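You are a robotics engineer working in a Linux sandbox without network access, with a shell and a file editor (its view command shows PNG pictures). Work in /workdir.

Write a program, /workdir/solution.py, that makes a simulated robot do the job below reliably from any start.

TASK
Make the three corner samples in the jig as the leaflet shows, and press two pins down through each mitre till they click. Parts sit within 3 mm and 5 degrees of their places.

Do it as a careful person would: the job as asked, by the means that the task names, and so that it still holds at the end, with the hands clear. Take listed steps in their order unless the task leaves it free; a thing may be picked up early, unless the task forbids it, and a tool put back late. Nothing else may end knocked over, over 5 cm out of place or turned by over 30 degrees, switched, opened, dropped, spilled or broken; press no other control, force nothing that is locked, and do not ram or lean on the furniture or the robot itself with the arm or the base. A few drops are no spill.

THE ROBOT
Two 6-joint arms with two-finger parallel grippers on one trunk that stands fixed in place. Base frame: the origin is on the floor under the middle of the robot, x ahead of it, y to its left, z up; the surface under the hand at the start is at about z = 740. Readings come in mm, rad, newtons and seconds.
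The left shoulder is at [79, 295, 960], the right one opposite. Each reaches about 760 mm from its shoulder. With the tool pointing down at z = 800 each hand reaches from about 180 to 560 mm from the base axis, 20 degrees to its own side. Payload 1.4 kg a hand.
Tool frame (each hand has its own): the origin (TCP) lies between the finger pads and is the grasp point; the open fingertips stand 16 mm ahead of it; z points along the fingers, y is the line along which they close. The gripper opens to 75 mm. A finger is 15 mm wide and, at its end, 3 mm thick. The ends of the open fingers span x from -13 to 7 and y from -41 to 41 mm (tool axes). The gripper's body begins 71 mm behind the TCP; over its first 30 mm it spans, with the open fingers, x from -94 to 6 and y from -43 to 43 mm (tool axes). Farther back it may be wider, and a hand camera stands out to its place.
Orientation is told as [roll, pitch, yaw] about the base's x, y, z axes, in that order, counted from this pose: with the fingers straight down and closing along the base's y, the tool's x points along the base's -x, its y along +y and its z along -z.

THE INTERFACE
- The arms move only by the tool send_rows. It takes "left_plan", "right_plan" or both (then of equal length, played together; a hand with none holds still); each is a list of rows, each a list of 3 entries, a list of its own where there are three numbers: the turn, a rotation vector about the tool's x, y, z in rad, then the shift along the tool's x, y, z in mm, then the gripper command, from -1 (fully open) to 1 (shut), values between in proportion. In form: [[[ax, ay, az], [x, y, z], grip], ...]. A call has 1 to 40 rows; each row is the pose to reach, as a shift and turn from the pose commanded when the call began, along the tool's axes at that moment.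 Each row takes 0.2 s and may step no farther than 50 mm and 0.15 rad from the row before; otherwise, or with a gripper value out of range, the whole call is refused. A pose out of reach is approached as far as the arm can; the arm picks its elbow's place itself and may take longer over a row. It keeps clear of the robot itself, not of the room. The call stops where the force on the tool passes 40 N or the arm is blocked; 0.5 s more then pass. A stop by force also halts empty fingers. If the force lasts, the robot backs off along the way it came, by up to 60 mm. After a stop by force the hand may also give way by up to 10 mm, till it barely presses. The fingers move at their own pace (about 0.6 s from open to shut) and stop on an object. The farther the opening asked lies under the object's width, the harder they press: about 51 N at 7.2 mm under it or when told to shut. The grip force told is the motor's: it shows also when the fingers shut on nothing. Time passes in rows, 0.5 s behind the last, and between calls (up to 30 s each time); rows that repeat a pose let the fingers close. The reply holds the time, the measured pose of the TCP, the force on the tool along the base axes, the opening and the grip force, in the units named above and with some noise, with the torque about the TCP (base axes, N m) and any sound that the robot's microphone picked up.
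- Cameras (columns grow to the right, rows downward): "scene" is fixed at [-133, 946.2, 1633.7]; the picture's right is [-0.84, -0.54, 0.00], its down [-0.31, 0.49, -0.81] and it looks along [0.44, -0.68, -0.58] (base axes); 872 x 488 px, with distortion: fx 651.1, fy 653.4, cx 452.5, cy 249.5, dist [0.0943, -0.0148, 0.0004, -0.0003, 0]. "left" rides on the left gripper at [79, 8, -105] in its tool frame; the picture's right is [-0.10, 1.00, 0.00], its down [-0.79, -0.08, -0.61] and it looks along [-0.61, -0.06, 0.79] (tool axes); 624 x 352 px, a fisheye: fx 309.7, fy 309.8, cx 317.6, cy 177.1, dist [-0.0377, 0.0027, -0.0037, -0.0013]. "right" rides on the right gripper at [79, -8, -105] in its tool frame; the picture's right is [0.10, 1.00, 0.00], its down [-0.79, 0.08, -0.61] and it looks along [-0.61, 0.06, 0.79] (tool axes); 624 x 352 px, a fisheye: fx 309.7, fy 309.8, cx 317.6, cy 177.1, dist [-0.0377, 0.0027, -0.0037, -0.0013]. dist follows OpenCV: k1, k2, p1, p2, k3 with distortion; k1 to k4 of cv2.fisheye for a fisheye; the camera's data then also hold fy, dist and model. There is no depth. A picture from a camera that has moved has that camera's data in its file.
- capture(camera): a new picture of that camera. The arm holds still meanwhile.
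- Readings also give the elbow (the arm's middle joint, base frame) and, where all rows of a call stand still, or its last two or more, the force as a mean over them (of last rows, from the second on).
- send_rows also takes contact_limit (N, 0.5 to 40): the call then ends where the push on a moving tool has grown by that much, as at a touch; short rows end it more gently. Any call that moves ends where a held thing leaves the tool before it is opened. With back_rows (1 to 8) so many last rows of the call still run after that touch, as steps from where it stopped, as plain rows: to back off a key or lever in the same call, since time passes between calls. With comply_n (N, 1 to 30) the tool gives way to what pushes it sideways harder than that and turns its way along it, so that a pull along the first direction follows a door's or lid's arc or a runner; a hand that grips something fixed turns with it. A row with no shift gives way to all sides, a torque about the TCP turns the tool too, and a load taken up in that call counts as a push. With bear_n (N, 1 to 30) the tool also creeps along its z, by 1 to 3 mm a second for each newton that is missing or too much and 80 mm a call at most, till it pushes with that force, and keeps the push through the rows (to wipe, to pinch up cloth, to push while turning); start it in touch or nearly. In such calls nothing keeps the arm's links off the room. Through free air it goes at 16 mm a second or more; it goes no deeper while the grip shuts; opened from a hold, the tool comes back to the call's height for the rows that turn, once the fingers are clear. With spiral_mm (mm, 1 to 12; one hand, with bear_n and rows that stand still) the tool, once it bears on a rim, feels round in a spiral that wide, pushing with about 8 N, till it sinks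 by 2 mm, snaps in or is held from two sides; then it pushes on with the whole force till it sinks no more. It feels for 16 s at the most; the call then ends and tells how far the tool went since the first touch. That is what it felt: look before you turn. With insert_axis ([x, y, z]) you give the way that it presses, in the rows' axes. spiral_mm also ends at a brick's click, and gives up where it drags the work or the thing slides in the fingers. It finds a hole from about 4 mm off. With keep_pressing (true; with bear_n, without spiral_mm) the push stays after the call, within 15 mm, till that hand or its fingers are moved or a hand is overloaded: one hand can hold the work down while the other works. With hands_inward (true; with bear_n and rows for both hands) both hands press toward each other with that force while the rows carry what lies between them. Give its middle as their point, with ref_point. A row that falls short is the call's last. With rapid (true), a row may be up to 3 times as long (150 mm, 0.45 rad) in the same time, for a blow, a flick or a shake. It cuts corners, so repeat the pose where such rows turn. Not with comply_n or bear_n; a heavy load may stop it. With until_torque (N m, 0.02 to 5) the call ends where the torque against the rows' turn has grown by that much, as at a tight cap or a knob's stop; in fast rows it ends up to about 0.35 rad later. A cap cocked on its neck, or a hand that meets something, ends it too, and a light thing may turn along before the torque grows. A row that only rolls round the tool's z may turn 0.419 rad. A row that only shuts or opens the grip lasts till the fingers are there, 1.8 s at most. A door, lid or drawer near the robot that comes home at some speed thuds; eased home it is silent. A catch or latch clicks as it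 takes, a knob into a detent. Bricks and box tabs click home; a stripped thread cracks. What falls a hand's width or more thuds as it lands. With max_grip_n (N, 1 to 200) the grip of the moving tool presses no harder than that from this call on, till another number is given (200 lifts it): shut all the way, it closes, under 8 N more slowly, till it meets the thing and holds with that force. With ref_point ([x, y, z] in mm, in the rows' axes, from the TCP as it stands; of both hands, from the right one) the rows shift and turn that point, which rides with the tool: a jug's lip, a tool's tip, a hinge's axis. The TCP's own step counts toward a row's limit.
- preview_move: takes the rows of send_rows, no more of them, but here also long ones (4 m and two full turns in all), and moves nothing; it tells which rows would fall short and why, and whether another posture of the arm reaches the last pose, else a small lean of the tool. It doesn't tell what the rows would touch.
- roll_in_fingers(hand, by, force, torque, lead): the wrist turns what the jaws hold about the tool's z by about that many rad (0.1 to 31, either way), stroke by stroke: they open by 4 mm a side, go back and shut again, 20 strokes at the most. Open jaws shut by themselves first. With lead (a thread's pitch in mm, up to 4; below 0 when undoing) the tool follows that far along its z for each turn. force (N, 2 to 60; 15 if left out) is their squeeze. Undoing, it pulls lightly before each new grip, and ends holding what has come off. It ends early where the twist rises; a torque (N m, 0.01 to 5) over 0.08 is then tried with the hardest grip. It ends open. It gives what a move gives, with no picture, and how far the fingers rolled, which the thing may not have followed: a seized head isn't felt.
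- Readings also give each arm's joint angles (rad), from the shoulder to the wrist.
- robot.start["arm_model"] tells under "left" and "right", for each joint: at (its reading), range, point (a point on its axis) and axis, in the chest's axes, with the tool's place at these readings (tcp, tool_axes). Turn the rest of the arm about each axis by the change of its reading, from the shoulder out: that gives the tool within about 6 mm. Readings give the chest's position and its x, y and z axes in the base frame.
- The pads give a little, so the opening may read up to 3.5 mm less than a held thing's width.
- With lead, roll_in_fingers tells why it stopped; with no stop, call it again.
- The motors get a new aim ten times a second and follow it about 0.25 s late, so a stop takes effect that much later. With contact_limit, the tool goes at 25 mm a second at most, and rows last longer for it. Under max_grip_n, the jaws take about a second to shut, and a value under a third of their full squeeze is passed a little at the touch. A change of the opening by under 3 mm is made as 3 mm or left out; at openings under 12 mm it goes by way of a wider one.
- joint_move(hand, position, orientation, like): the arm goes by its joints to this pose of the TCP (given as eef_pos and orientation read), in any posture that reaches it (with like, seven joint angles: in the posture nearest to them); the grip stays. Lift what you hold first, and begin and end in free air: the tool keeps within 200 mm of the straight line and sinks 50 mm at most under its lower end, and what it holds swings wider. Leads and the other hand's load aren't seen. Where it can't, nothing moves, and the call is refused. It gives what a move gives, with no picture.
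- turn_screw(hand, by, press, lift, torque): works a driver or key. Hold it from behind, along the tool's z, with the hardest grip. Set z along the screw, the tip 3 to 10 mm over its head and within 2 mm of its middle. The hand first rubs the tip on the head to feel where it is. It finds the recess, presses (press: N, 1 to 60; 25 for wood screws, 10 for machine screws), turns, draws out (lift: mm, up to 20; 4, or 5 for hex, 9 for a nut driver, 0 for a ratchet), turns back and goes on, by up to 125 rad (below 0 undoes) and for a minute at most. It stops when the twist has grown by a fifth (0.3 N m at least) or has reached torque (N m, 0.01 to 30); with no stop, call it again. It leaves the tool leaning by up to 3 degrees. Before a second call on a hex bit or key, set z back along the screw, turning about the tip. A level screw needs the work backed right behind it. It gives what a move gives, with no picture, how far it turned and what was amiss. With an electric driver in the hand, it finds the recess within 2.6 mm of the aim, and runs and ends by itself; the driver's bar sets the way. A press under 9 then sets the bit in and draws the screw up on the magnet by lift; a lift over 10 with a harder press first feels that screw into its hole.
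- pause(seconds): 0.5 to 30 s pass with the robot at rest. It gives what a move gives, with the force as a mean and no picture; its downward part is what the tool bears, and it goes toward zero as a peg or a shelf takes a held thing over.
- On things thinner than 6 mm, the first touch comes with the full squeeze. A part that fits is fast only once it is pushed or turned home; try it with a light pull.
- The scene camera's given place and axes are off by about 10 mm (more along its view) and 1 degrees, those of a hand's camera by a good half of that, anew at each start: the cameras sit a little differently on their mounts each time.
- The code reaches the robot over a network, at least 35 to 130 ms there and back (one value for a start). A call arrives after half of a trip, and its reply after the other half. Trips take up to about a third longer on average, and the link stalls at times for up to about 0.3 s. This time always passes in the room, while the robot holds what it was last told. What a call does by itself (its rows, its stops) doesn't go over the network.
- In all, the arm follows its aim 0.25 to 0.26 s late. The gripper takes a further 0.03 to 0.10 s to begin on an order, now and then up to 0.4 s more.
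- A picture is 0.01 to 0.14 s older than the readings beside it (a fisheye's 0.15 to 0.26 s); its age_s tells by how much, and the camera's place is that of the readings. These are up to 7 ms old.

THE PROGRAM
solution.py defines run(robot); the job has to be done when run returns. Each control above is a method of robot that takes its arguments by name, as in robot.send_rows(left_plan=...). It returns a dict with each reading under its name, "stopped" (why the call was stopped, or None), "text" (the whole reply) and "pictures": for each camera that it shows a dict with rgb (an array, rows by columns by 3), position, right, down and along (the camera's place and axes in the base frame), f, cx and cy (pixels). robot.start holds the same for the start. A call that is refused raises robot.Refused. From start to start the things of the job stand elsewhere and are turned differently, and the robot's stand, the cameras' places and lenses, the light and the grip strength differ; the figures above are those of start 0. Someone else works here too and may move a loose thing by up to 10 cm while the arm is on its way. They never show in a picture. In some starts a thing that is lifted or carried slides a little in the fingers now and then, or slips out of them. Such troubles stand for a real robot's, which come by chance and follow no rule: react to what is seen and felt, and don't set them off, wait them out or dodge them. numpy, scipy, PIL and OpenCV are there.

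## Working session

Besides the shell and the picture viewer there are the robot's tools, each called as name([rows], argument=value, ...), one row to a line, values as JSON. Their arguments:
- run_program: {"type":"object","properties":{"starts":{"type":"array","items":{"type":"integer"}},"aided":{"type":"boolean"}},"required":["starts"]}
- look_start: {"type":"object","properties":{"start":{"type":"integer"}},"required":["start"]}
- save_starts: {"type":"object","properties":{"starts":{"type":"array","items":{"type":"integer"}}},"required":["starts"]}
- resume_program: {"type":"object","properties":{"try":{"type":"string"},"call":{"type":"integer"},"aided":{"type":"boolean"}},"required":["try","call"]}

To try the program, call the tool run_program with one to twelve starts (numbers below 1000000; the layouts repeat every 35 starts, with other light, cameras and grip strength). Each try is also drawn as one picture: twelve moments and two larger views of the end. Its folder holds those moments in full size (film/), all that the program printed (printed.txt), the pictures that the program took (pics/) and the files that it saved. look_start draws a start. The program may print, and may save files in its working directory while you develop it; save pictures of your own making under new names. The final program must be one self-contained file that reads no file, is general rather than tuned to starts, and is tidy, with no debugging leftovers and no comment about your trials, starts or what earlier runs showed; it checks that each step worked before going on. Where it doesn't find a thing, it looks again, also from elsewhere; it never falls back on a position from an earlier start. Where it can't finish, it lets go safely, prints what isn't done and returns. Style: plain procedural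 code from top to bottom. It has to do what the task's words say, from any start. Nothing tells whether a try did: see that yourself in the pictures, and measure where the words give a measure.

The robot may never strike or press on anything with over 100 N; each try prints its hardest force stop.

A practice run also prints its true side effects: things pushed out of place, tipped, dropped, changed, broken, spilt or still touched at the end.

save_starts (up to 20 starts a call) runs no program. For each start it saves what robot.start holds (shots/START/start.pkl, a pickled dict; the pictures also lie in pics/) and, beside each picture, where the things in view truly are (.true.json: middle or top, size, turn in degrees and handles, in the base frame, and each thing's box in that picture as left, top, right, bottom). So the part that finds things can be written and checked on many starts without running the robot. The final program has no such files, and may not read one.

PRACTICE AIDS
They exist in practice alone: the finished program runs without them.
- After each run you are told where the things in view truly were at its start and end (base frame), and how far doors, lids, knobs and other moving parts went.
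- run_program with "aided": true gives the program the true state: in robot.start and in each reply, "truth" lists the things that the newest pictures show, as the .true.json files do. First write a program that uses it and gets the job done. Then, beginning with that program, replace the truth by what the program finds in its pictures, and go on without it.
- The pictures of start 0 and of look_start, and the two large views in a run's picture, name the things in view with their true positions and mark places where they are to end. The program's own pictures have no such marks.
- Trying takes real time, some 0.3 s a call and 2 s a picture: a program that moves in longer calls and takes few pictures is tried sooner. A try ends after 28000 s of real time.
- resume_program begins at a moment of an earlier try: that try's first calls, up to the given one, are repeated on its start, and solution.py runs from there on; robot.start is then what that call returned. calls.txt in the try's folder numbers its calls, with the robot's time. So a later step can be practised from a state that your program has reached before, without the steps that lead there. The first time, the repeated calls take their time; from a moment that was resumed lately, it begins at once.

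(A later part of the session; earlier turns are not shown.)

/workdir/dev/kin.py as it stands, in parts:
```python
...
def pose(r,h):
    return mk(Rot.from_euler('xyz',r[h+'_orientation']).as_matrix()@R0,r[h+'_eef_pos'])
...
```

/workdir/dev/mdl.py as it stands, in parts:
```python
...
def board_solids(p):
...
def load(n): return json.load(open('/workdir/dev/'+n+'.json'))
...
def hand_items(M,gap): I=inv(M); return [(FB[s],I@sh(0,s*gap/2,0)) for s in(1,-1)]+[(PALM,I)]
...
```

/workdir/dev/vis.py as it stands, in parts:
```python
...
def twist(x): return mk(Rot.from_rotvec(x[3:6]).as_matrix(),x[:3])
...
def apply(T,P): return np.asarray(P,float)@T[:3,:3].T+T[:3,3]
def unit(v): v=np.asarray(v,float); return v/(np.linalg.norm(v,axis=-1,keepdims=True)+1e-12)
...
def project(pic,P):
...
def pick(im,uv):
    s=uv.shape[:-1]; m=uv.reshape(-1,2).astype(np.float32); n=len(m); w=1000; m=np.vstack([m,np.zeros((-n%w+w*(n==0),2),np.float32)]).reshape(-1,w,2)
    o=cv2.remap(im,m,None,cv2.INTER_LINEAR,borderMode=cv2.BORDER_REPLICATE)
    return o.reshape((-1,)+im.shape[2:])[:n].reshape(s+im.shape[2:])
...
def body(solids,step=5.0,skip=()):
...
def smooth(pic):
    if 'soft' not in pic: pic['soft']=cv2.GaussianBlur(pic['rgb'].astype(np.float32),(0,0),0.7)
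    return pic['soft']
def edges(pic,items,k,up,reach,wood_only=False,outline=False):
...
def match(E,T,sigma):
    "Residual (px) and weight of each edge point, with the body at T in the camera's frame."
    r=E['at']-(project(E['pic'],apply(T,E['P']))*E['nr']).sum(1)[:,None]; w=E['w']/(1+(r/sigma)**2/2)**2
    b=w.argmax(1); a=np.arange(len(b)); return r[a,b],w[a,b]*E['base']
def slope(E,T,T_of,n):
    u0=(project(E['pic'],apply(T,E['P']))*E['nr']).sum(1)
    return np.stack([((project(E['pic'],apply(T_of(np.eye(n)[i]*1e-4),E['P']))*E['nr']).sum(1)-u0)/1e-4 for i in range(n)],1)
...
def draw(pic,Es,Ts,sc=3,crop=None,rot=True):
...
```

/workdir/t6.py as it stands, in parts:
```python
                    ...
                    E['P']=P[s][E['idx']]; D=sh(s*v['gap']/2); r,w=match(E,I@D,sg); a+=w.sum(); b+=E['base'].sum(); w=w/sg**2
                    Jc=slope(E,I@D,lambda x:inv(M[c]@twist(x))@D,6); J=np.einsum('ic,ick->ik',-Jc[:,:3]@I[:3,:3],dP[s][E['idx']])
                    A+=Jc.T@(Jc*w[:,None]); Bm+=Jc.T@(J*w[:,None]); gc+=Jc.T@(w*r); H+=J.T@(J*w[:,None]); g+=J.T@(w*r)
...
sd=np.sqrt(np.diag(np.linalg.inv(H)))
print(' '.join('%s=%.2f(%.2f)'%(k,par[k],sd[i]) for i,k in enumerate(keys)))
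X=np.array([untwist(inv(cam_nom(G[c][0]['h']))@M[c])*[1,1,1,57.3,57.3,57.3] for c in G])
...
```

```bash
cd /workdir; cat > t8.py <<'E'
import sys; sys.path.insert(0,'dev')
from mdl import *; import pickle
np.set_printoptions(precision=1,suppress=True,linewidth=200)
VW=pickle.load(open('dev/views.pkl','rb'))
def grav(h,q):
    T,P,A=fk(h,q,True); pts=[(P[1]+P[2])/2,(P[2]+P[3])/2,P[3],P[4],apply(T,[-40,0,-100])]; m=[1.4,1.0,.45,.4,.65]; first=[0,0,1,2,3,4]
    return np.array([sum(m[k]*9.81e-3*A[j]@np.cross(pts[k]-P[j],[0,0,-1]) for k in range(first[j],5)) for j in range(6)])
if __name__=='__main__':
  for run,h in (('007_start5','left'),('007_start7','right')):
    print(run,h)
    for v in VW:
        if v['run']==run and v['h']==h:
            q=ik(h,v['TB']@v['C']@inv(v['M'])); print(v['q'].round(1),(q-v['q'])*1000,grav(h,v['q']),((v['qc']-v['q'])*1000).round().astype(int))
E
python t8.py
```

```text
007_start5 left
[0.1 0.4 1.7 1.3 1.6 0.1] [  3.8  20.8 -27.2  20.2  25.1  -9.8] [ 0.   7.6  4.4 -0.3  0.   0. ] [  2  18   3 -16  -7  10]
[0.1 0.4 1.7 1.3 1.6 0.1] [  6.2  20.7 -26.7  20.1  27.2  -9.8] [ 0.   7.6  4.4 -0.3  0.   0. ] [  4  18   3 -16  -5   8]
[0.1 0.4 1.7 1.3 1.6 0.1] [  6.3  20.  -29.9  21.4  27.1 -10.7] [ 0.   7.6  4.4 -0.3  0.   0. ] [  4  16   1 -16  -5   6]
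[0.1 0.4 1.7 1.3 1.6 0.1] [  6.5  19.4 -28.6  20.7  27.   -9.7] [ 0.   7.6  4.4 -0.3  0.   0. ] [  4  16   1 -16  -5   6]
[0.1 0.4 1.7 1.3 1.6 0.1] [  4.7  20.5 -29.7  21.9  26.8  -9.5] [ 0.   7.6  4.4 -0.3  0.   0. ] [  2  16   1 -16  -5   6]
[0.1 0.4 1.7 1.3 1.6 0.1] [  6.5  20.7 -29.   23.2  26.7 -10.9] [ 0.   7.6  4.4 -0.3  0.   0. ] [  4  16   1 -14  -5   4]
[0.3 0.4 1.5 1.1 1.9 1.1] [  4.3  22.5 -32.4  37.3  26.9 -11. ] [ 0.   8.7  5.1  0.2 -0.1  0. ] [  7  12 -10  -2  13  12]
[ 0.2  0.5  1.6  0.8  1.6 -1.3] [ 12.6  26.9 -40.6  45.8  27.4  -4.6] [ 0.   8.8  5.1  0.3 -0.   0. ] [-4 13  4 -9 -7 -9]
[ 0.6  0.5  1.5  0.6  1.5 -0.1] [ -2.9  22.2 -31.2  41.6  28.5 -19.4] [ 0.   9.4  5.4  0.6  0.  -0. ] [  4  23 -21 -13  -8  10]
[-0.5  0.2  1.8  1.   1.5 -0.8] [ 22.7  15.3 -14.9  21.8  17.8   5.5] [ 0.   6.7  4.9  0.1  0.  -0. ] [ -4 -18  16   6  -7  -7]
[0.5 0.7 1.2 1.  1.7 0.6] [  3.8  28.5 -46.7  45.1  29.6 -15.7] [ 0.  10.5  5.2  0.3 -0.  -0. ] [ 0  5 -1 -2  8  4]
[0.  0.3 1.8 0.9 1.6 0.4] [ 11.3  18.7 -24.   28.7  27.6  -5.8] [ 0.   7.6  4.8  0.1 -0.  -0. ] [ -4 -15  11 -13  -8  -6]
[ 0.1  0.8  1.1  1.4  1.  -1.4] [  5.3  38.5 -66.7  48.5  28.1  -4.9] [ 0.  10.5  4.8 -0.2  0.2 -0. ] [  6  16 -14   9  -6  -5]
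[-0.3  0.4  1.7  1.1  1.5 -1.8] [ 19.4  19.3 -21.4  30.2  18.7   4.2] [ 0.   7.7  4.8 -0.   0.   0. ] [ -5 -17  12 -11   6  -7]
[0.3 0.6 1.3 0.9 1.5 1. ] [  3.3  26.9 -45.9  46.4  30.2 -12.2] [ 0.  10.2  5.2  0.3  0.  -0. ] [  4  15 -19 -12   7   8]
[-0.4  0.2  1.8  1.3  1.6  0.5] [ 16.   20.6 -18.4  15.4  13.8  -4.9] [ 0.   6.5  4.6 -0.2  0.   0. ] [ -5  -8   1  13   6 -10]
[-0.1  0.7  1.3  1.3  1.4  1.1] [  9.4  25.6 -44.9  36.2  26.2  -6. ] [ 0.   9.8  4.7 -0.2  0.1  0. ] [  1  11 -13  13  -6   5]
[ 0.2  0.8  0.9  1.3  1.3 -0.5] [  3.8  46.5 -83.8  64.2  30.4  -8.4] [ 0.  11.2  5.   0.1  0.1 -0. ] [ 4 12 -3  4 -7 -7]
[ 0.1  0.6  1.3  1.   1.4 -0.9] [ 11.4  30.2 -44.3  45.3  25.5  -6.9] [0.  9.8 5.1 0.2 0.1 0. ] [ -2 -20   7  -9  10  -6]
[0.1 0.5 1.6 1.1 1.3 1.3] [  9.   24.5 -34.6  34.5  31.   -9.3] [ 0.   8.6  4.8 -0.   0.1 -0. ] [ -4 -15   9   4  -7   7]
[ 0.7  0.9  0.8  1.1  1.5 -0.3] [ -2.6  46.9 -81.5  68.2  30.  -16. ] [ 0.  12.   5.3  0.4  0.   0. ] [ 4 15 -7 -1  5 -9]
[ 0.5  0.   2.   1.   1.2 -0.8] [  5.6  24.1 -19.4  23.8  34.9 -11.2] [ 0.   5.   4.9  0.1  0.1 -0. ] [ -8 -13  14  -7  -8 -13]
[0.5 0.8 0.9 1.4 1.8 1.4] [  0.8  40.7 -72.1  56.6  31.8 -13.4] [ 0.  11.2  5.   0.  -0.1  0. ] [  4  15 -13  14  10  12]
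[-0.1 -0.4  2.4  0.9  1.7 -1.6] [28.2 23.5 -4.5  7.3 24.4 10.9] [ 0.   1.8  5.2  0.3 -0.1  0. ] [-12  -2   6 -12 -11 -12]
[0.6 0.8 1.  1.1 1.5 1.8] [ -3.1  35.6 -56.4  54.7  34.5 -18.7] [ 0.  11.2  5.3  0.3  0.  -0. ] [  3  21 -13   8  -4   5]
[ 0.5  0.2  1.8  1.   1.6 -0.5] [  6.1  23.2 -24.4  27.1  29.6 -12.8] [ 0.   6.9  4.8  0.  -0.   0. ] [ -2 -18  13 -11   4  -7]
[ 0.5  0.5  1.5  1.   1.7 -0.9] [  5.5  25.6 -37.9  40.9  26.5 -11.6] [ 0.   9.1  5.   0.1 -0.1  0. ] [ -2  13 -12   0   6  -9]
[0.2 0.2 2.  0.9 1.5 1.2] [  8.4  19.2 -21.8  26.8  31.  -13. ] [ 0.   6.1  4.8  0.1  0.1 -0. ] [ -1 -15   7  -6  -6   9]
007_start7 right
[0.3 0.6 1.4 1.4 1.5 0.3] [-11.2 -21.5  29.6 -39.  -22.1  -3.9] [ 0.   9.5  4.5 -0.3  0.   0. ] [  0  20 -28   1  -4   5]
[0.3 0.6 1.4 1.4 1.5 0.3] [-11.4 -22.4  29.5 -38.1 -23.5  -3.6] [ 0.   9.5  4.5 -0.3  0.   0. ] [  0  13 -23   1  -4   5]
[0.3 0.6 1.4 1.4 1.5 0.3] [-11.4 -20.5  27.5 -37.5 -23.7  -2.2] [ 0.   9.5  4.5 -0.3  0.   0. ] [  0  14 -24   7  -4   4]
[0.3 0.6 1.4 1.4 1.5 0.3] [-10.7 -22.2  29.2 -38.3 -23.4  -1.8] [ 0.   9.5  4.5 -0.3  0.   0. ] [  0  13 -23   7  -4   4]
[0.3 0.6 1.4 1.4 1.5 0.3] [-10.7 -22.4  29.2 -38.7 -25.2  -3.6] [ 0.   9.5  4.5 -0.3  0.   0. ] [  0  13 -23   7  -3   2]
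[0.3 0.6 1.4 1.4 1.5 0.3] [-10.3 -22.3  29.  -38.7 -25.1  -1.3] [ 0.   9.5  4.5 -0.3  0.   0. ] [  0  13 -23   7  -3   4]
[0.5 0.8 1.  1.1 1.4 1.7] [ -9.9 -22.7  40.6 -29.9 -17.8  -5.2] [ 0.  11.4  5.2  0.3  0.1 -0. ] [  3  27 -32  -4  -4   6]
[-0.1  0.6  1.3  1.2  1.4 -1.5] [-12.5 -19.9  21.7 -23.1 -33.6 -12.5] [0.  9.6 5.  0.1 0.1 0. ] [ -6 -20   7   8  -6  -9]
[0.3 0.7 1.1 0.9 1.4 0.1] [-11.1 -29.8  48.1 -36.3 -26.5  -7.5] [ 0.  11.   5.4  0.5  0.1 -0. ] [  7  12 -11  -9  11   7]
[ 0.3  0.7  1.1  1.4  1.8 -1.1] [ -5.9 -21.5  34.2 -33.6 -33.2  -0.8] [ 0.  10.3  4.9 -0.  -0.1  0. ] [  2 -17  -6  14  12  -5]
[0.6 1.  0.6 1.2 1.9 0.8] [ -5.9 -43.5  84.2 -54.3 -22.3  -0.8] [ 0.  12.   5.2  0.4 -0.1 -0. ] [ 5 12 -8 -4 10  5]
[ 0.4  0.6  1.4  1.2  1.5 -1.2] [ -5.2 -20.2  28.8 -25.7 -28.1  -4.7] [ 0.   9.5  4.9  0.   0.  -0. ] [ -5 -17  10  -8  -8  -7]
[0.6 0.8 0.9 0.8 1.7 0.3] [ -6.1 -30.8  58.6 -41.8 -25.6  -6.6] [ 0.  11.8  5.6  0.6 -0.  -0. ] [  3  21 -19  -8   4   3]
[0.3 0.6 1.4 1.  1.3 1.7] [ -6.4 -19.5  26.4 -21.6 -18.3  -6.7] [ 0.   9.5  5.1  0.2  0.1 -0. ] [ -5 -10  -2  12  -7   2]
[ 0.6  0.8  1.1  1.1  1.8 -1. ] [ -7.7 -21.8  36.  -30.2 -29.9  -2.3] [ 0.  10.7  5.1  0.1 -0.1  0. ] [ 5 10 -2  2  9 -6]
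[0.2 0.1 2.  0.9 1.7 0.2] [ -3.1 -23.8  18.  -17.5 -25.3  -2. ] [ 0.   5.7  4.8  0.1 -0.1  0. ] [ -4 -13  12 -12 -11   7]
[ 0.4  0.6  1.5  0.7  1.6 -0.1] [-10.8 -24.7  35.  -30.3 -24.8  -5.2] [ 0.   9.8  5.3  0.4 -0.   0. ] [  2  13 -13 -10  -7 -10]
[ 0.4  0.9  0.8  1.1  1.4 -0.4] [-10.5 -35.8  62.1 -45.5 -25.9  -6.2] [ 0.  11.7  5.3  0.3  0.   0. ] [  6  14 -12   8  -8  -6]
[ 0.3  0.8  1.1  0.8  1.1 -0.4] [ -6.6 -25.3  44.6 -34.6 -27.4  -7.1] [ 0.  11.2  5.3  0.4  0.2 -0. ] [ -4 -21  13 -13 -13  -7]
[0.9 0.8 1.1 0.7 1.7 0.1] [ -3.1 -22.2  47.5 -35.6 -23.2  -3.5] [ 0.  11.3  5.5  0.6 -0.   0. ] [  0  -6 -12 -13   6   8]
[0.5 0.7 1.2 0.8 2.  1.2] [ -0.3 -21.3  35.7 -28.1 -23.4  -2.8] [ 0.  10.8  5.3  0.4 -0.1 -0. ] [ -3 -26   9  10   4   6]
[-0.1  0.7  1.1  1.1  1.3 -1.4] [-11.9 -22.5  33.4 -26.9 -33.2  -9.4] [ 0.  10.4  5.3  0.3  0.1  0. ] [ -4 -14 -11   7  -7  -5]
[ 0.4  1.   0.7  1.2  1.2 -1. ] [-10.4 -42.1  77.2 -51.8 -26.2  -7.3] [ 0.  12.1  5.2  0.3  0.1  0. ] [  4  -6  32 -18  -3  11]
[ 0.4 -0.3  2.4  0.6  1.9  0.3] [  1.7 -32.9  15.3  -9.  -26.5  -2.9] [ 0.   2.8  5.2  0.5 -0.1  0. ] [-10 -12  12 -11   5   5]
[ 0.5  1.   0.6  1.1  1.4 -0.8] [-10.4 -48.4  93.6 -61.4 -28.   -6.2] [ 0.  12.2  5.4  0.5  0.   0. ] [ 4  7  1  2 -6 -9]
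[-0.1  0.6  1.2  1.3  1.4 -1.6] [-12.7 -20.   24.5 -24.4 -32.2 -10.3] [ 0.  10.   5.   0.   0.1  0. ] [ -2 -18   7  14  -9 -10]
[ 0.4  0.7  1.2  0.6  1.4 -0.5] [-11.3 -26.8  42.9 -33.6 -31.   -8.5] [ 0.  10.9  5.5  0.6  0.1  0. ] [-3 15  5 -5  7  5]
[0.9 0.6 1.4 0.6 1.7 0.7] [ -2.3 -17.3  32.2 -28.  -20.6  -2.2] [ 0.   9.9  5.4  0.6 -0.  -0. ] [  4 -23  11   0  12  10]
```

```bash
cd /workdir; cat > t9.py <<'E'
import sys; sys.path.insert(0,'dev')
from t8 import *
def feats(v):
    h=v['h']; q=v['q']; T=fk(h,q); J=jac(h,q); g=grav(h,q); F={}
    F['off']=(J,[.03]*6); F['sag']=((J*g)[:,1:5],[.003,.003,.03,.03])
    F['bt']=(np.eye(6)[:,:3],[10,10,10]); r=T[:3,3]-[60,-SGN[h]*300,960]
    F['br']=(np.vstack([np.cross(np.eye(3),r).T,np.eye(3)])[:,:2],[.02,.02])
    R=T[:3,:3]; F['tt']=(np.vstack([R,0*R]),[5]*3); F['tr']=(np.vstack([0*R,R]),[.02]*3)
    F['scale']=(J*(q-[0,.5,1.5,1,1.57,0]),[.02]*6)
    F['back']=(J*np.tanh((v['qc']-q)/0.004),[.003]*6)
    F['err']=(J*(v['qc']-q),[.3]*6)
    F['sg']=((J*np.tanh(g/0.1))[:,3:5],[.005]*2)
    F['sq']=(J*(q-[0,.5,1.5,1,1.57,0])**2,[.01]*6)
    _,P,A=fk(h,q,True); F['len']=(np.vstack([np.array([unit(P[k+1]-P[k]) for k in(1,2,3)]).T,np.zeros((3,3))]),[3]*3)
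    return F
G={}
for v in VW: G.setdefault((v['run'],v['h']),[]).append(v)
for names in (['off'],['off','bt'],['off','bt','sag'],['off','bt','sag','br'],['off','bt','sag','br','tt','tr'],['off','bt','sag','scale'],['off','bt','sag','back'],['off','bt','sag','err'],['off','bt','sag','sg'],['off','bt','sag','len'],['off','bt','sag','br','scale','tt','tr'],['off','bt','sag','br','scale','tt','tr','back'],['off','bt','sag','br','scale','tt','tr','back','sq','sg','len']):
    res=[]; xs=[]
    for k,vs in G.items():
        if not k[0].startswith('007'): continue
        vs=vs[5:]; A=[];y=[]
        for v in vs:
            F=feats(v); A.append(np.hstack([F[n][0] for n in names])); sd=np.concatenate([F[n][1] for n in names])
            Tt=v['TB']@v['C']@inv(v['M']); T=fk(v['h'],v['q']); y.append(np.r_[Tt[:3,3]-T[:3,3],Rot.from_matrix(Tt[:3,:3]@T[:3,:3].T).as_rotvec()])
        A=np.array(A); y=np.array(y); w=1/np.array([.5,.5,.5,.002,.002,.002])
        def fit(I):
            a=(A[I]*w[:,None]).reshape(-1,A.shape[2]); return np.linalg.solve(a.T@a+np.diag(1/sd**2),a.T@(y[I]*w).ravel())
        for i in range(len(vs)): res.append(y[i]-A[i]@fit([j for j in range(len(vs)) if j!=i]))
        xs.append(fit(list(range(len(vs))))/sd)
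    res=np.array(res); print(names,np.round(res.std(0)*[1,1,1,1e3,1e3,1e3],2).tolist())
    if names[-1]in('back','scale') or len(names)==3: print(np.array(xs))
E
python t9.py
```

```text
['off'] [1.73, 2.29, 1.75, 5.29, 4.74, 2.81]
['off', 'bt'] [1.13, 1.6, 1.06, 4.97, 4.35, 2.8]
['off', 'bt', 'sag'] [0.84, 1.3, 0.84, 5.05, 3.43, 2.83]
[[ 0.1 -0.7  0.2  1.   0.9 -0.4  0.9 -0.3 -0.3  0.3  0.1  0.6  0.9]
 [ 0.2 -0.9  0.8  0.7  0.9  1.1  0.9 -0.  -0.2  0.5 -0.8  0.6  0. ]
 [-0.2 -1.   0.3 -0.4 -0.5  1.  -0.1  0.2 -0.3  0.5  0.   0.4  0.5]
 [-0.3 -0.7 -0.6 -0.6 -0.9 -0.3 -0.4 -0.1 -0.1  0.5  1.5  0.3  0.8]]
['off', 'bt', 'sag', 'br'] [0.81, 1.22, 0.62, 3.64, 3.15, 2.79]
['off', 'bt', 'sag', 'br', 'tt', 'tr'] [0.74, 1.06, 0.6, 1.98, 2.36, 2.86]
['off', 'bt', 'sag', 'scale'] [0.89, 1.19, 0.83, 4.52, 3.51, 2.95]
[[ 0.2 -0.   0.1  0.7  0.9 -0.4  0.8 -0.3 -0.1 -0.3  0.5  0.8  3.9 -0.2  0.5  0.   0.3  1.8 -0.1]
 [ 0.3 -0.4  0.2  1.   0.9  1.1  0.7 -0.1 -0.3  0.1 -0.2  0.3  2.8 -0.3  0.4 -0.  -0.5  1.5 -0. ]
 [-0.1 -0.7 -0.1 -0.3 -0.5  1.  -0.2  0.2 -0.3  0.3  0.4  0.4  3.9 -0.1  0.3  0.2  0.1  2.  -0. ]
 [-0.3 -0.7 -0.7 -0.5 -0.9 -0.3 -0.5 -0.1 -0.1  0.6  1.4  0.2  3.5 -0.2 -0.3 -0.1 -0.3  1.6 -0. ]]
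['off', 'bt', 'sag', 'back'] [0.74, 1.1, 0.84, 5.01, 3.31, 2.27]
[[ 0.2 -0.6 -0.1  1.   0.9 -0.4  0.8 -0.2 -0.3  0.3  0.5  0.6  0.7 -1.4 -0.4  0.2 -0.2 -0.2 -0.7]
 [ 0.2 -0.7  0.5  0.7  0.9  1.1  0.8 -0.  -0.2  0.4 -0.3  0.5 -1.1 -0.6 -0.3 -0.3 -0.5 -1.3 -0.3]
 [-0.2 -1.   0.2 -0.5 -0.5  1.  -0.1  0.2 -0.2  0.6  0.1  0.4  0.4 -0.8 -0.2 -0.  -0.  -0.3 -0.2]
 [-0.3 -0.6 -0.8 -0.7 -0.9 -0.2 -0.5 -0.1 -0.   0.5  1.7  0.3  0.9 -1.  -0.4 -0.3 -0.3  0.1 -0.2]]
['off', 'bt', 'sag', 'err'] [0.76, 1.13, 0.83, 5.05, 3.41, 2.3]
['off', 'bt', 'sag', 'sg'] [0.77, 1.32, 0.85, 5.09, 3.18, 2.86]
['off', 'bt', 'sag', 'len'] [0.87, 1.24, 0.82, 5.07, 3.41, 2.82]
['off', 'bt', 'sag', 'br', 'scale', 'tt', 'tr'] [0.78, 1.04, 0.56, 1.9, 2.6, 2.73]
['off', 'bt', 'sag', 'br', 'scale', 'tt', 'tr', 'back'] [0.63, 0.79, 0.51, 1.63, 2.38, 2.07]
[[ 0.2 -0.   0.6  0.8  0.8 -0.2  0.8 -0.2 -0.3  0.3 -0.5  0.8 -0.2 -0.  -0.8  0.  -0.  -0.   0.4 -0.5 -0.  -0.2  0.  -0.3  0.  -0.1  0.1 -1.1 -0.3  0.3 -0.4 -0.5 -0.3]
 [ 0.3 -0.3  0.7  0.8  0.7  0.8  0.8 -0.1 -0.4  0.7 -0.7  0.4  0.2  0.1 -0.9 -0.2 -0.4 -0.1 -0.2 -0.3  0.  -0.2  0.  -0.4  0.  -0.3  0.5 -0.5 -0.3 -0.2 -0.2 -0.5 -0.3]
 [-0.2  0.   0.3 -0.4 -0.7  0.7 -0.2  0.2 -0.3  0.  -0.3  0.5  0.3  0.1 -0.5 -0.2  0.3  0.1  0.1 -0.3  0.  -0.2 -0.  -0.4  0.  -0.2 -0.5 -0.8 -0.1 -0.   0.1 -0.4 -0.3]
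 [-0.3 -0.4  0.3 -0.7 -1.1 -0.1 -0.4 -0.2 -0.2  0.5 -0.4  0.2 -0.6 -0.2 -0.4  0.  -0.3 -0.1 -0.2 -0.7  0.  -0.2  0.  -0.5 -0.  -0.3 -0.1 -1.  -0.3 -0.3 -0.4 -0.3 -0.1]]
['off', 'bt', 'sag', 'br', 'scale', 'tt', 'tr', 'back', 'sq', 'sg', 'len'] [0.59, 0.83, 0.53, 1.58, 2.13, 2.11]
```

```bash
cd /workdir; cat > t10.py <<'E'
import sys; sys.path.insert(0,'dev')
from t8 import *
for run in('007_start5','007_start7','008_start10'):
    L=pickle.load(open(f'runs/{run}/log.pkl','rb'))
    for h in SGN:
        X=[];Y=[];Gv=[]
        for hh,T,r in L:
            if hh!=h: continue
            q=ik(h,pose(r,h)); qc=ik(h,T); F=r.get(h+'_mean force') or r[h+'_ft_force']
            tau=jac(h,q).T@np.r_[np.array(F)/1000,r[h+'_torque']]; X.append(qc-q); Y.append(tau); Gv.append(grav(h,q))
        X=np.array(X);Y=np.array(Y);Gv=np.array(Gv); o=[]
        for j in range(6):
            A=np.c_[X[:,j],np.ones(len(X))]; c=np.linalg.lstsq(A,Y[:,j],rcond=None)[0]; o.append('%.0f%+.2f(%.2f) [%d %d]'%(-c[0],c[1],np.std(Y[:,j]-A@c),*np.percentile(X[:,j]*1000,[10,90])))
        print(run,h,len(X),' | '.join(o))
print(r['text'])
E
python t10.py
```

```text
007_start5 left 32 -4+0.02(0.11) [-4 3] | -6+0.02(0.19) [-16 16] | 42+0.04(0.24) [-13 11] | -11+0.12(0.34) [-15 12] | 1+0.00(0.04) [-8 7] | 2-0.02(0.05) [-9 9]
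007_start5 right 147 18-0.02(0.19) [-3 2] | -5-0.00(0.25) [-14 11] | 38-0.01(0.32) [-9 4] | 7+0.04(0.27) [-6 7] | 1+0.00(0.08) [-8 5] | 2-0.01(0.04) [-6 2]
007_start7 left 32 4+0.04(0.12) [-5 4] | -14+0.13(0.14) [-21 16] | 48+0.05(0.40) [-14 14] | 3+0.07(0.52) [-11 8] | 2-0.00(0.05) [-9 9] | -2-0.02(0.05) [-8 8]
007_start7 right 147 7-0.01(0.21) [-4 4] | -1+0.05(0.30) [-16 13] | 19+0.06(0.41) [-12 4] | 12+0.07(0.31) [-13 8] | 3+0.01(0.08) [-6 5] | 1-0.01(0.04) [-5 5]
008_start10 left 15 8+0.05(0.07) [-6 4] | -11+0.06(0.08) [-16 12] | 46+0.00(0.28) [-9 8] | -24+0.04(0.30) [-10 8] | 1-0.03(0.03) [-15 11] | 0+0.02(0.04) [-10 8]
008_start10 right 17 11-0.02(0.36) [1 42] | -5-0.10(0.61) [-26 22] | 0-0.12(0.75) [-195 -6] | 2+0.19(0.44) [0 214] | 0+0.11(0.11) [-6 97] | 1-0.03(0.09) [-92 -7]
clock: 79.8
left_eef_pos: [329.9, 397.6, 949.2]
left_orientation: [-0.011, 0.01, 0.007]
left_ft_force: [1.3, 1.2, 0.4]
left_mean force: [0.83, 0.31, 0.1]
left_torque: [-0.03, 0.03, -0.02]
left_finger_gap: 74.9
left_finger_force: 0.1
left_joint angles: [-0.305, 0.234, 0.0, 1.686, 1.234, 1.566, -0.298]
left_elbow: [137.9, 324.1, 1216.8]
right_eef_pos: [506.2, -278.8, 787.0]
right_orientation: [0.01, -0.143, -1.658]
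right_ft_force: [-0.6, -0.1, 0.9]
right_mean force: [-0.42, -0.35, 0.39]
right_torque: [0.02, -0.05, 0.02]
right_finger_gap: 74.9
right_finger_force: 0.0
right_joint angles: [0.003, 0.829, 0.0, 1.419, 0.899, 1.714, 1.662]
right_elbow: [274.9, -299.0, 1139.0]
right joints allow a turn about the tool's z of: [0.349, -3.84]
chest position: [0.0, -0.0, 960.2]
chest axes: [[1.0, 0.0, 0.0], [0.0, 1.0, 0.0], [0.0, 0.0, 1.0]]
```

```bash
cd /workdir; cat >> dev/mdl.py <<'E'
LPAR=dict(L=100,W=30,T=18,ru=24,rv=7.3,lv=10.5,bu=21,sv=15,su=24)
def leg_solids(p,kind,colour):
    g=type('P',(),p); S=[]
    for prof in ([(0,0),(g.ru,0),(g.ru,g.sv),(g.bu,g.T),(0,g.T)],[(g.ru,g.rv),(g.W,g.rv),(g.W,g.lv),(g.ru,g.sv)]):
        V=np.array([(9-v,15-u,a-50) for u,v in prof for a in(0,g.L-u)]); S.append((V if kind=='upright' else V[:,[0,2,1]],colour))
    return S
E
cat > t11.py <<'E'
import sys; sys.path.insert(0,'dev')
from mdl import *; import pickle
np.set_printoptions(precision=2,suppress=True,linewidth=200)
VW=pickle.load(open('dev/views.pkl','rb')); BB=body(board_solids(load('par')),skip=('green',))
OB=[dict(kind='upright',col='black',run='008',ids=range(9,18),c=[374-480,430-68,50],yaw=-37),dict(kind='lying',col='grey',run='008',ids=[1,3,5,7,18,19,20,21,22],c=[322-480,-36-68,15],yaw=100),
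    dict(kind='upright',col='grey',run='006',ids=range(13,19),c=[382-480,197-68,50],yaw=-26),dict(kind='lying',col='red',run='006',ids=range(30,38),c=[343-480,-95-68,15],yaw=-7)]
par=dict(LPAR); keys=list(par); nk=len(keys)
def pts(B,p,o):
    V=np.vstack([v for v,_ in leg_solids(p,o['kind'],o['col'])]); i,j,u=B['iju']; return V[i]*(1-u)+V[j]*u
for o in OB:
    o['vs']=[dict(v) for v in VW if v['run'][:3]==o['run'] and int(v['f'][-7:-4]) in o['ids']]
    for v in o['vs']: v['pic']=pickle.load(open(v['f'],'rb'))['pic']
    o['T']=mk(rz(np.radians(o['yaw']+90)),o['c'])
for reach,sigs in ((5,(2.5,2,1.5)),(4,(1.5,1.2,1)),(3,(1,.8,.7)),(3,(.7,.6,.5)),(3,(.5,.5,.5))):
    for o in OB:
        B=o['B']=body(leg_solids(par,o['kind'],o['col']),step=2); o['dP']=np.stack([(pts(B,dict(par,**{k:par[k]+1e-3}),o)-B['P'])/1e-3 for k in keys],2)
        for v in o['vs']: I=inv(v['C']); v['E']=edges(v['pic'],[(B,I@o['T']),(BB,I)]+hand_items(v['M'],75),0,I[:3,2],reach)
    for sg in sigs:
        H=np.eye(nk)*.05; g=np.zeros(nk)
        for o in OB:
            A=np.eye(6)*1e-3; Bm=np.zeros((6,nk)); gc=np.zeros(6); P=pts(o['B'],par,o); a=b=0
            for v in o['vs']:
                E=v['E']; E['P']=P[E['idx']]; T=inv(v['C'])@o['T']; r,w=match(E,T,sg); a+=w.sum(); b+=E['base'].sum(); w=w/sg**2
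                Jc=slope(E,T,lambda x:T@twist(x),6); J=np.einsum('ic,ick->ik',Jc[:,:3],o['dP'][E['idx']])
                A+=Jc.T@(Jc*w[:,None]); Bm+=Jc.T@(J*w[:,None]); gc+=Jc.T@(w*r); H+=J.T@(J*w[:,None]); g+=J.T@(w*r)
            A=np.linalg.inv(A); H-=Bm.T@A@Bm; g-=Bm.T@A@gc; o['s']=(A,Bm,gc); o['score']=a/b
        x=np.linalg.solve(H,g)
        for i,k in enumerate(keys): par[k]+=x[i]
        for o in OB: A,Bm,gc=o['s']; o['T']=o['T']@twist(A@(gc-Bm@x))
sd=np.sqrt(np.diag(np.linalg.inv(H))); print(' '.join('%s=%.2f(%.2f)'%(k,par[k],sd[i]) for i,k in enumerate(keys)))
ims=[]
for o in OB:
    print(o['score'],o['T'][:3,3]-o['c'],Rot.from_matrix(o['T'][:3,:3]).as_euler('xyz',degrees=True))
    for v in o['vs']:
        T=inv(v['C'])@o['T']; pic=v['pic']; out=[]
        for d in(8,18):
            p=np.array([0,15-d,50-d] if o['kind']=='upright' else [0,50-d,15.]); n=unit([0,-1,1]) if o['kind']=='upright' else np.array([0,0,1.])
            if (T[:3,:3]@n)@unit(apply(T,p))>-0.5 or np.linalg.norm(apply(T,p))>200: continue
            t=np.cross(n,[1,0,0]); a,b=np.meshgrid(np.arange(-4,4,.1),np.arange(-4,4,.1)); Q=p+a[...,None]*[1,0,0]+b[...,None]*t
            im=pick(smooth(pic),project(pic,apply(T,Q))).mean(2); dk=np.clip(np.median(im)*0.85-im,0,None)
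            if im.min()<0.6*np.median(im): c=(Q*dk[...,None]).sum((0,1))/dk.sum(); out.append((c,round(2*np.sqrt(((np.median(im)-im)/(np.median(im)-5)).sum()*.01/np.pi),2)))
        if out: print('   ',out)
    for v in o['vs'][3:6]:
        T=inv(v['C'])@o['T']; u=project(v['pic'],T[:3,3]).astype(int); x,y=np.clip(u[0]-80,0,464),np.clip(u[1]-60,0,232); ims.append(draw(v['pic'],[v['E']],[T],3,(x,y,x+160,y+120)))
cv2.imwrite('v/a.png',np.vstack([np.hstack(ims[k:k+3]) for k in(0,3,6)]))
E
OMP_NUM_THREADS=1 python t11.py
```

```text
L=100.26(0.07) W=29.45(0.05) T=17.36(0.03) ru=23.59(0.05) rv=7.76(0.08) lv=10.99(0.15) bu=20.49(0.06) sv=15.52(0.16) su=24.00(4.47)
0.398555376944722 [ 0.19 -0.32 -0.58] [-0.13 -0.1  52.27]
    [(array([ 0.43,  8.49, 43.49]), np.float32(2.39)), (array([ 0.54, -0.79, 34.21]), np.float32(1.86))]
    [(array([-0.1 ,  8.39, 43.39]), np.float32(2.16)), (array([ 0.05, -0.83, 34.17]), np.float32(nan))]
    [(array([ 0.12,  8.39, 43.39]), np.float32(1.99)), (array([ 0.1 , -0.82, 34.18]), np.float32(1.9))]
0.3408582378961052 [ 0.22  0.06 -0.28] [   0.16   -0.9  -170.06]
    [(array([ 0.12, 43.14, 15.  ]), np.float32(1.82)), (array([ 0.14, 34.05, 15.  ]), np.float32(1.7))]
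    [(array([ 0.23, 43.23, 15.  ]), np.float32(1.71)), (array([ 0.3 , 34.16, 15.  ]), np.float32(1.51))]
    [(array([-0.26, 43.01, 15.  ]), np.float32(1.96)), (array([-0.4 , 33.97, 15.  ]), np.float32(2.03))]
    [(array([-0.09, 33.95, 15.  ]), np.float32(1.81))]
    [(array([-0.22, 43.05, 15.  ]), np.float32(2.08)), (array([-0.28, 34.13, 15.  ]), np.float32(1.92))]
    [(array([-0.28, 43.25, 15.  ]), np.float32(2.04)), (array([-0.2 , 34.26, 15.  ]), np.float32(2.09))]
    [(array([ 0.16, 44.55, 15.  ]), np.float32(2.05)), (array([ 0.23, 35.22, 15.  ]), np.float32(1.22))]
0.38177432306458986 [ 0.22 -0.64 -0.88] [-0.08 -0.08 64.19]
    [(array([-0.29,  8.09, 43.09]), np.float32(2.17)), (array([-0.26, -1.01, 33.99]), np.float32(1.84))]
    [(array([ 0.24,  8.52, 43.52]), np.float32(2.35)), (array([ 0.4 , -0.84, 34.16]), np.float32(1.71))]
    [(array([-0.01,  8.34, 43.34]), np.float32(2.44)), (array([ 0.02, -0.92, 34.08]), np.float32(2.19))]
0.08103364525327152 [ 0.32  0.82 -1.34] [-0.05 -3.05 82.39]
    [(array([-2.99, 35.76, 15.  ]), np.float32(0.94))]/workdir/t11.py:41: RuntimeWarning: invalid value encountered in sqrt
  if im.min()<0.6*np.median(im): c=(Q*dk[...,None]).sum((0,1))/dk.sum(); out.append((c,round(2*np.sqrt(((np.median(im)-im)/(np.median(im)-5)).sum()*.01/np.pi),2)))
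```

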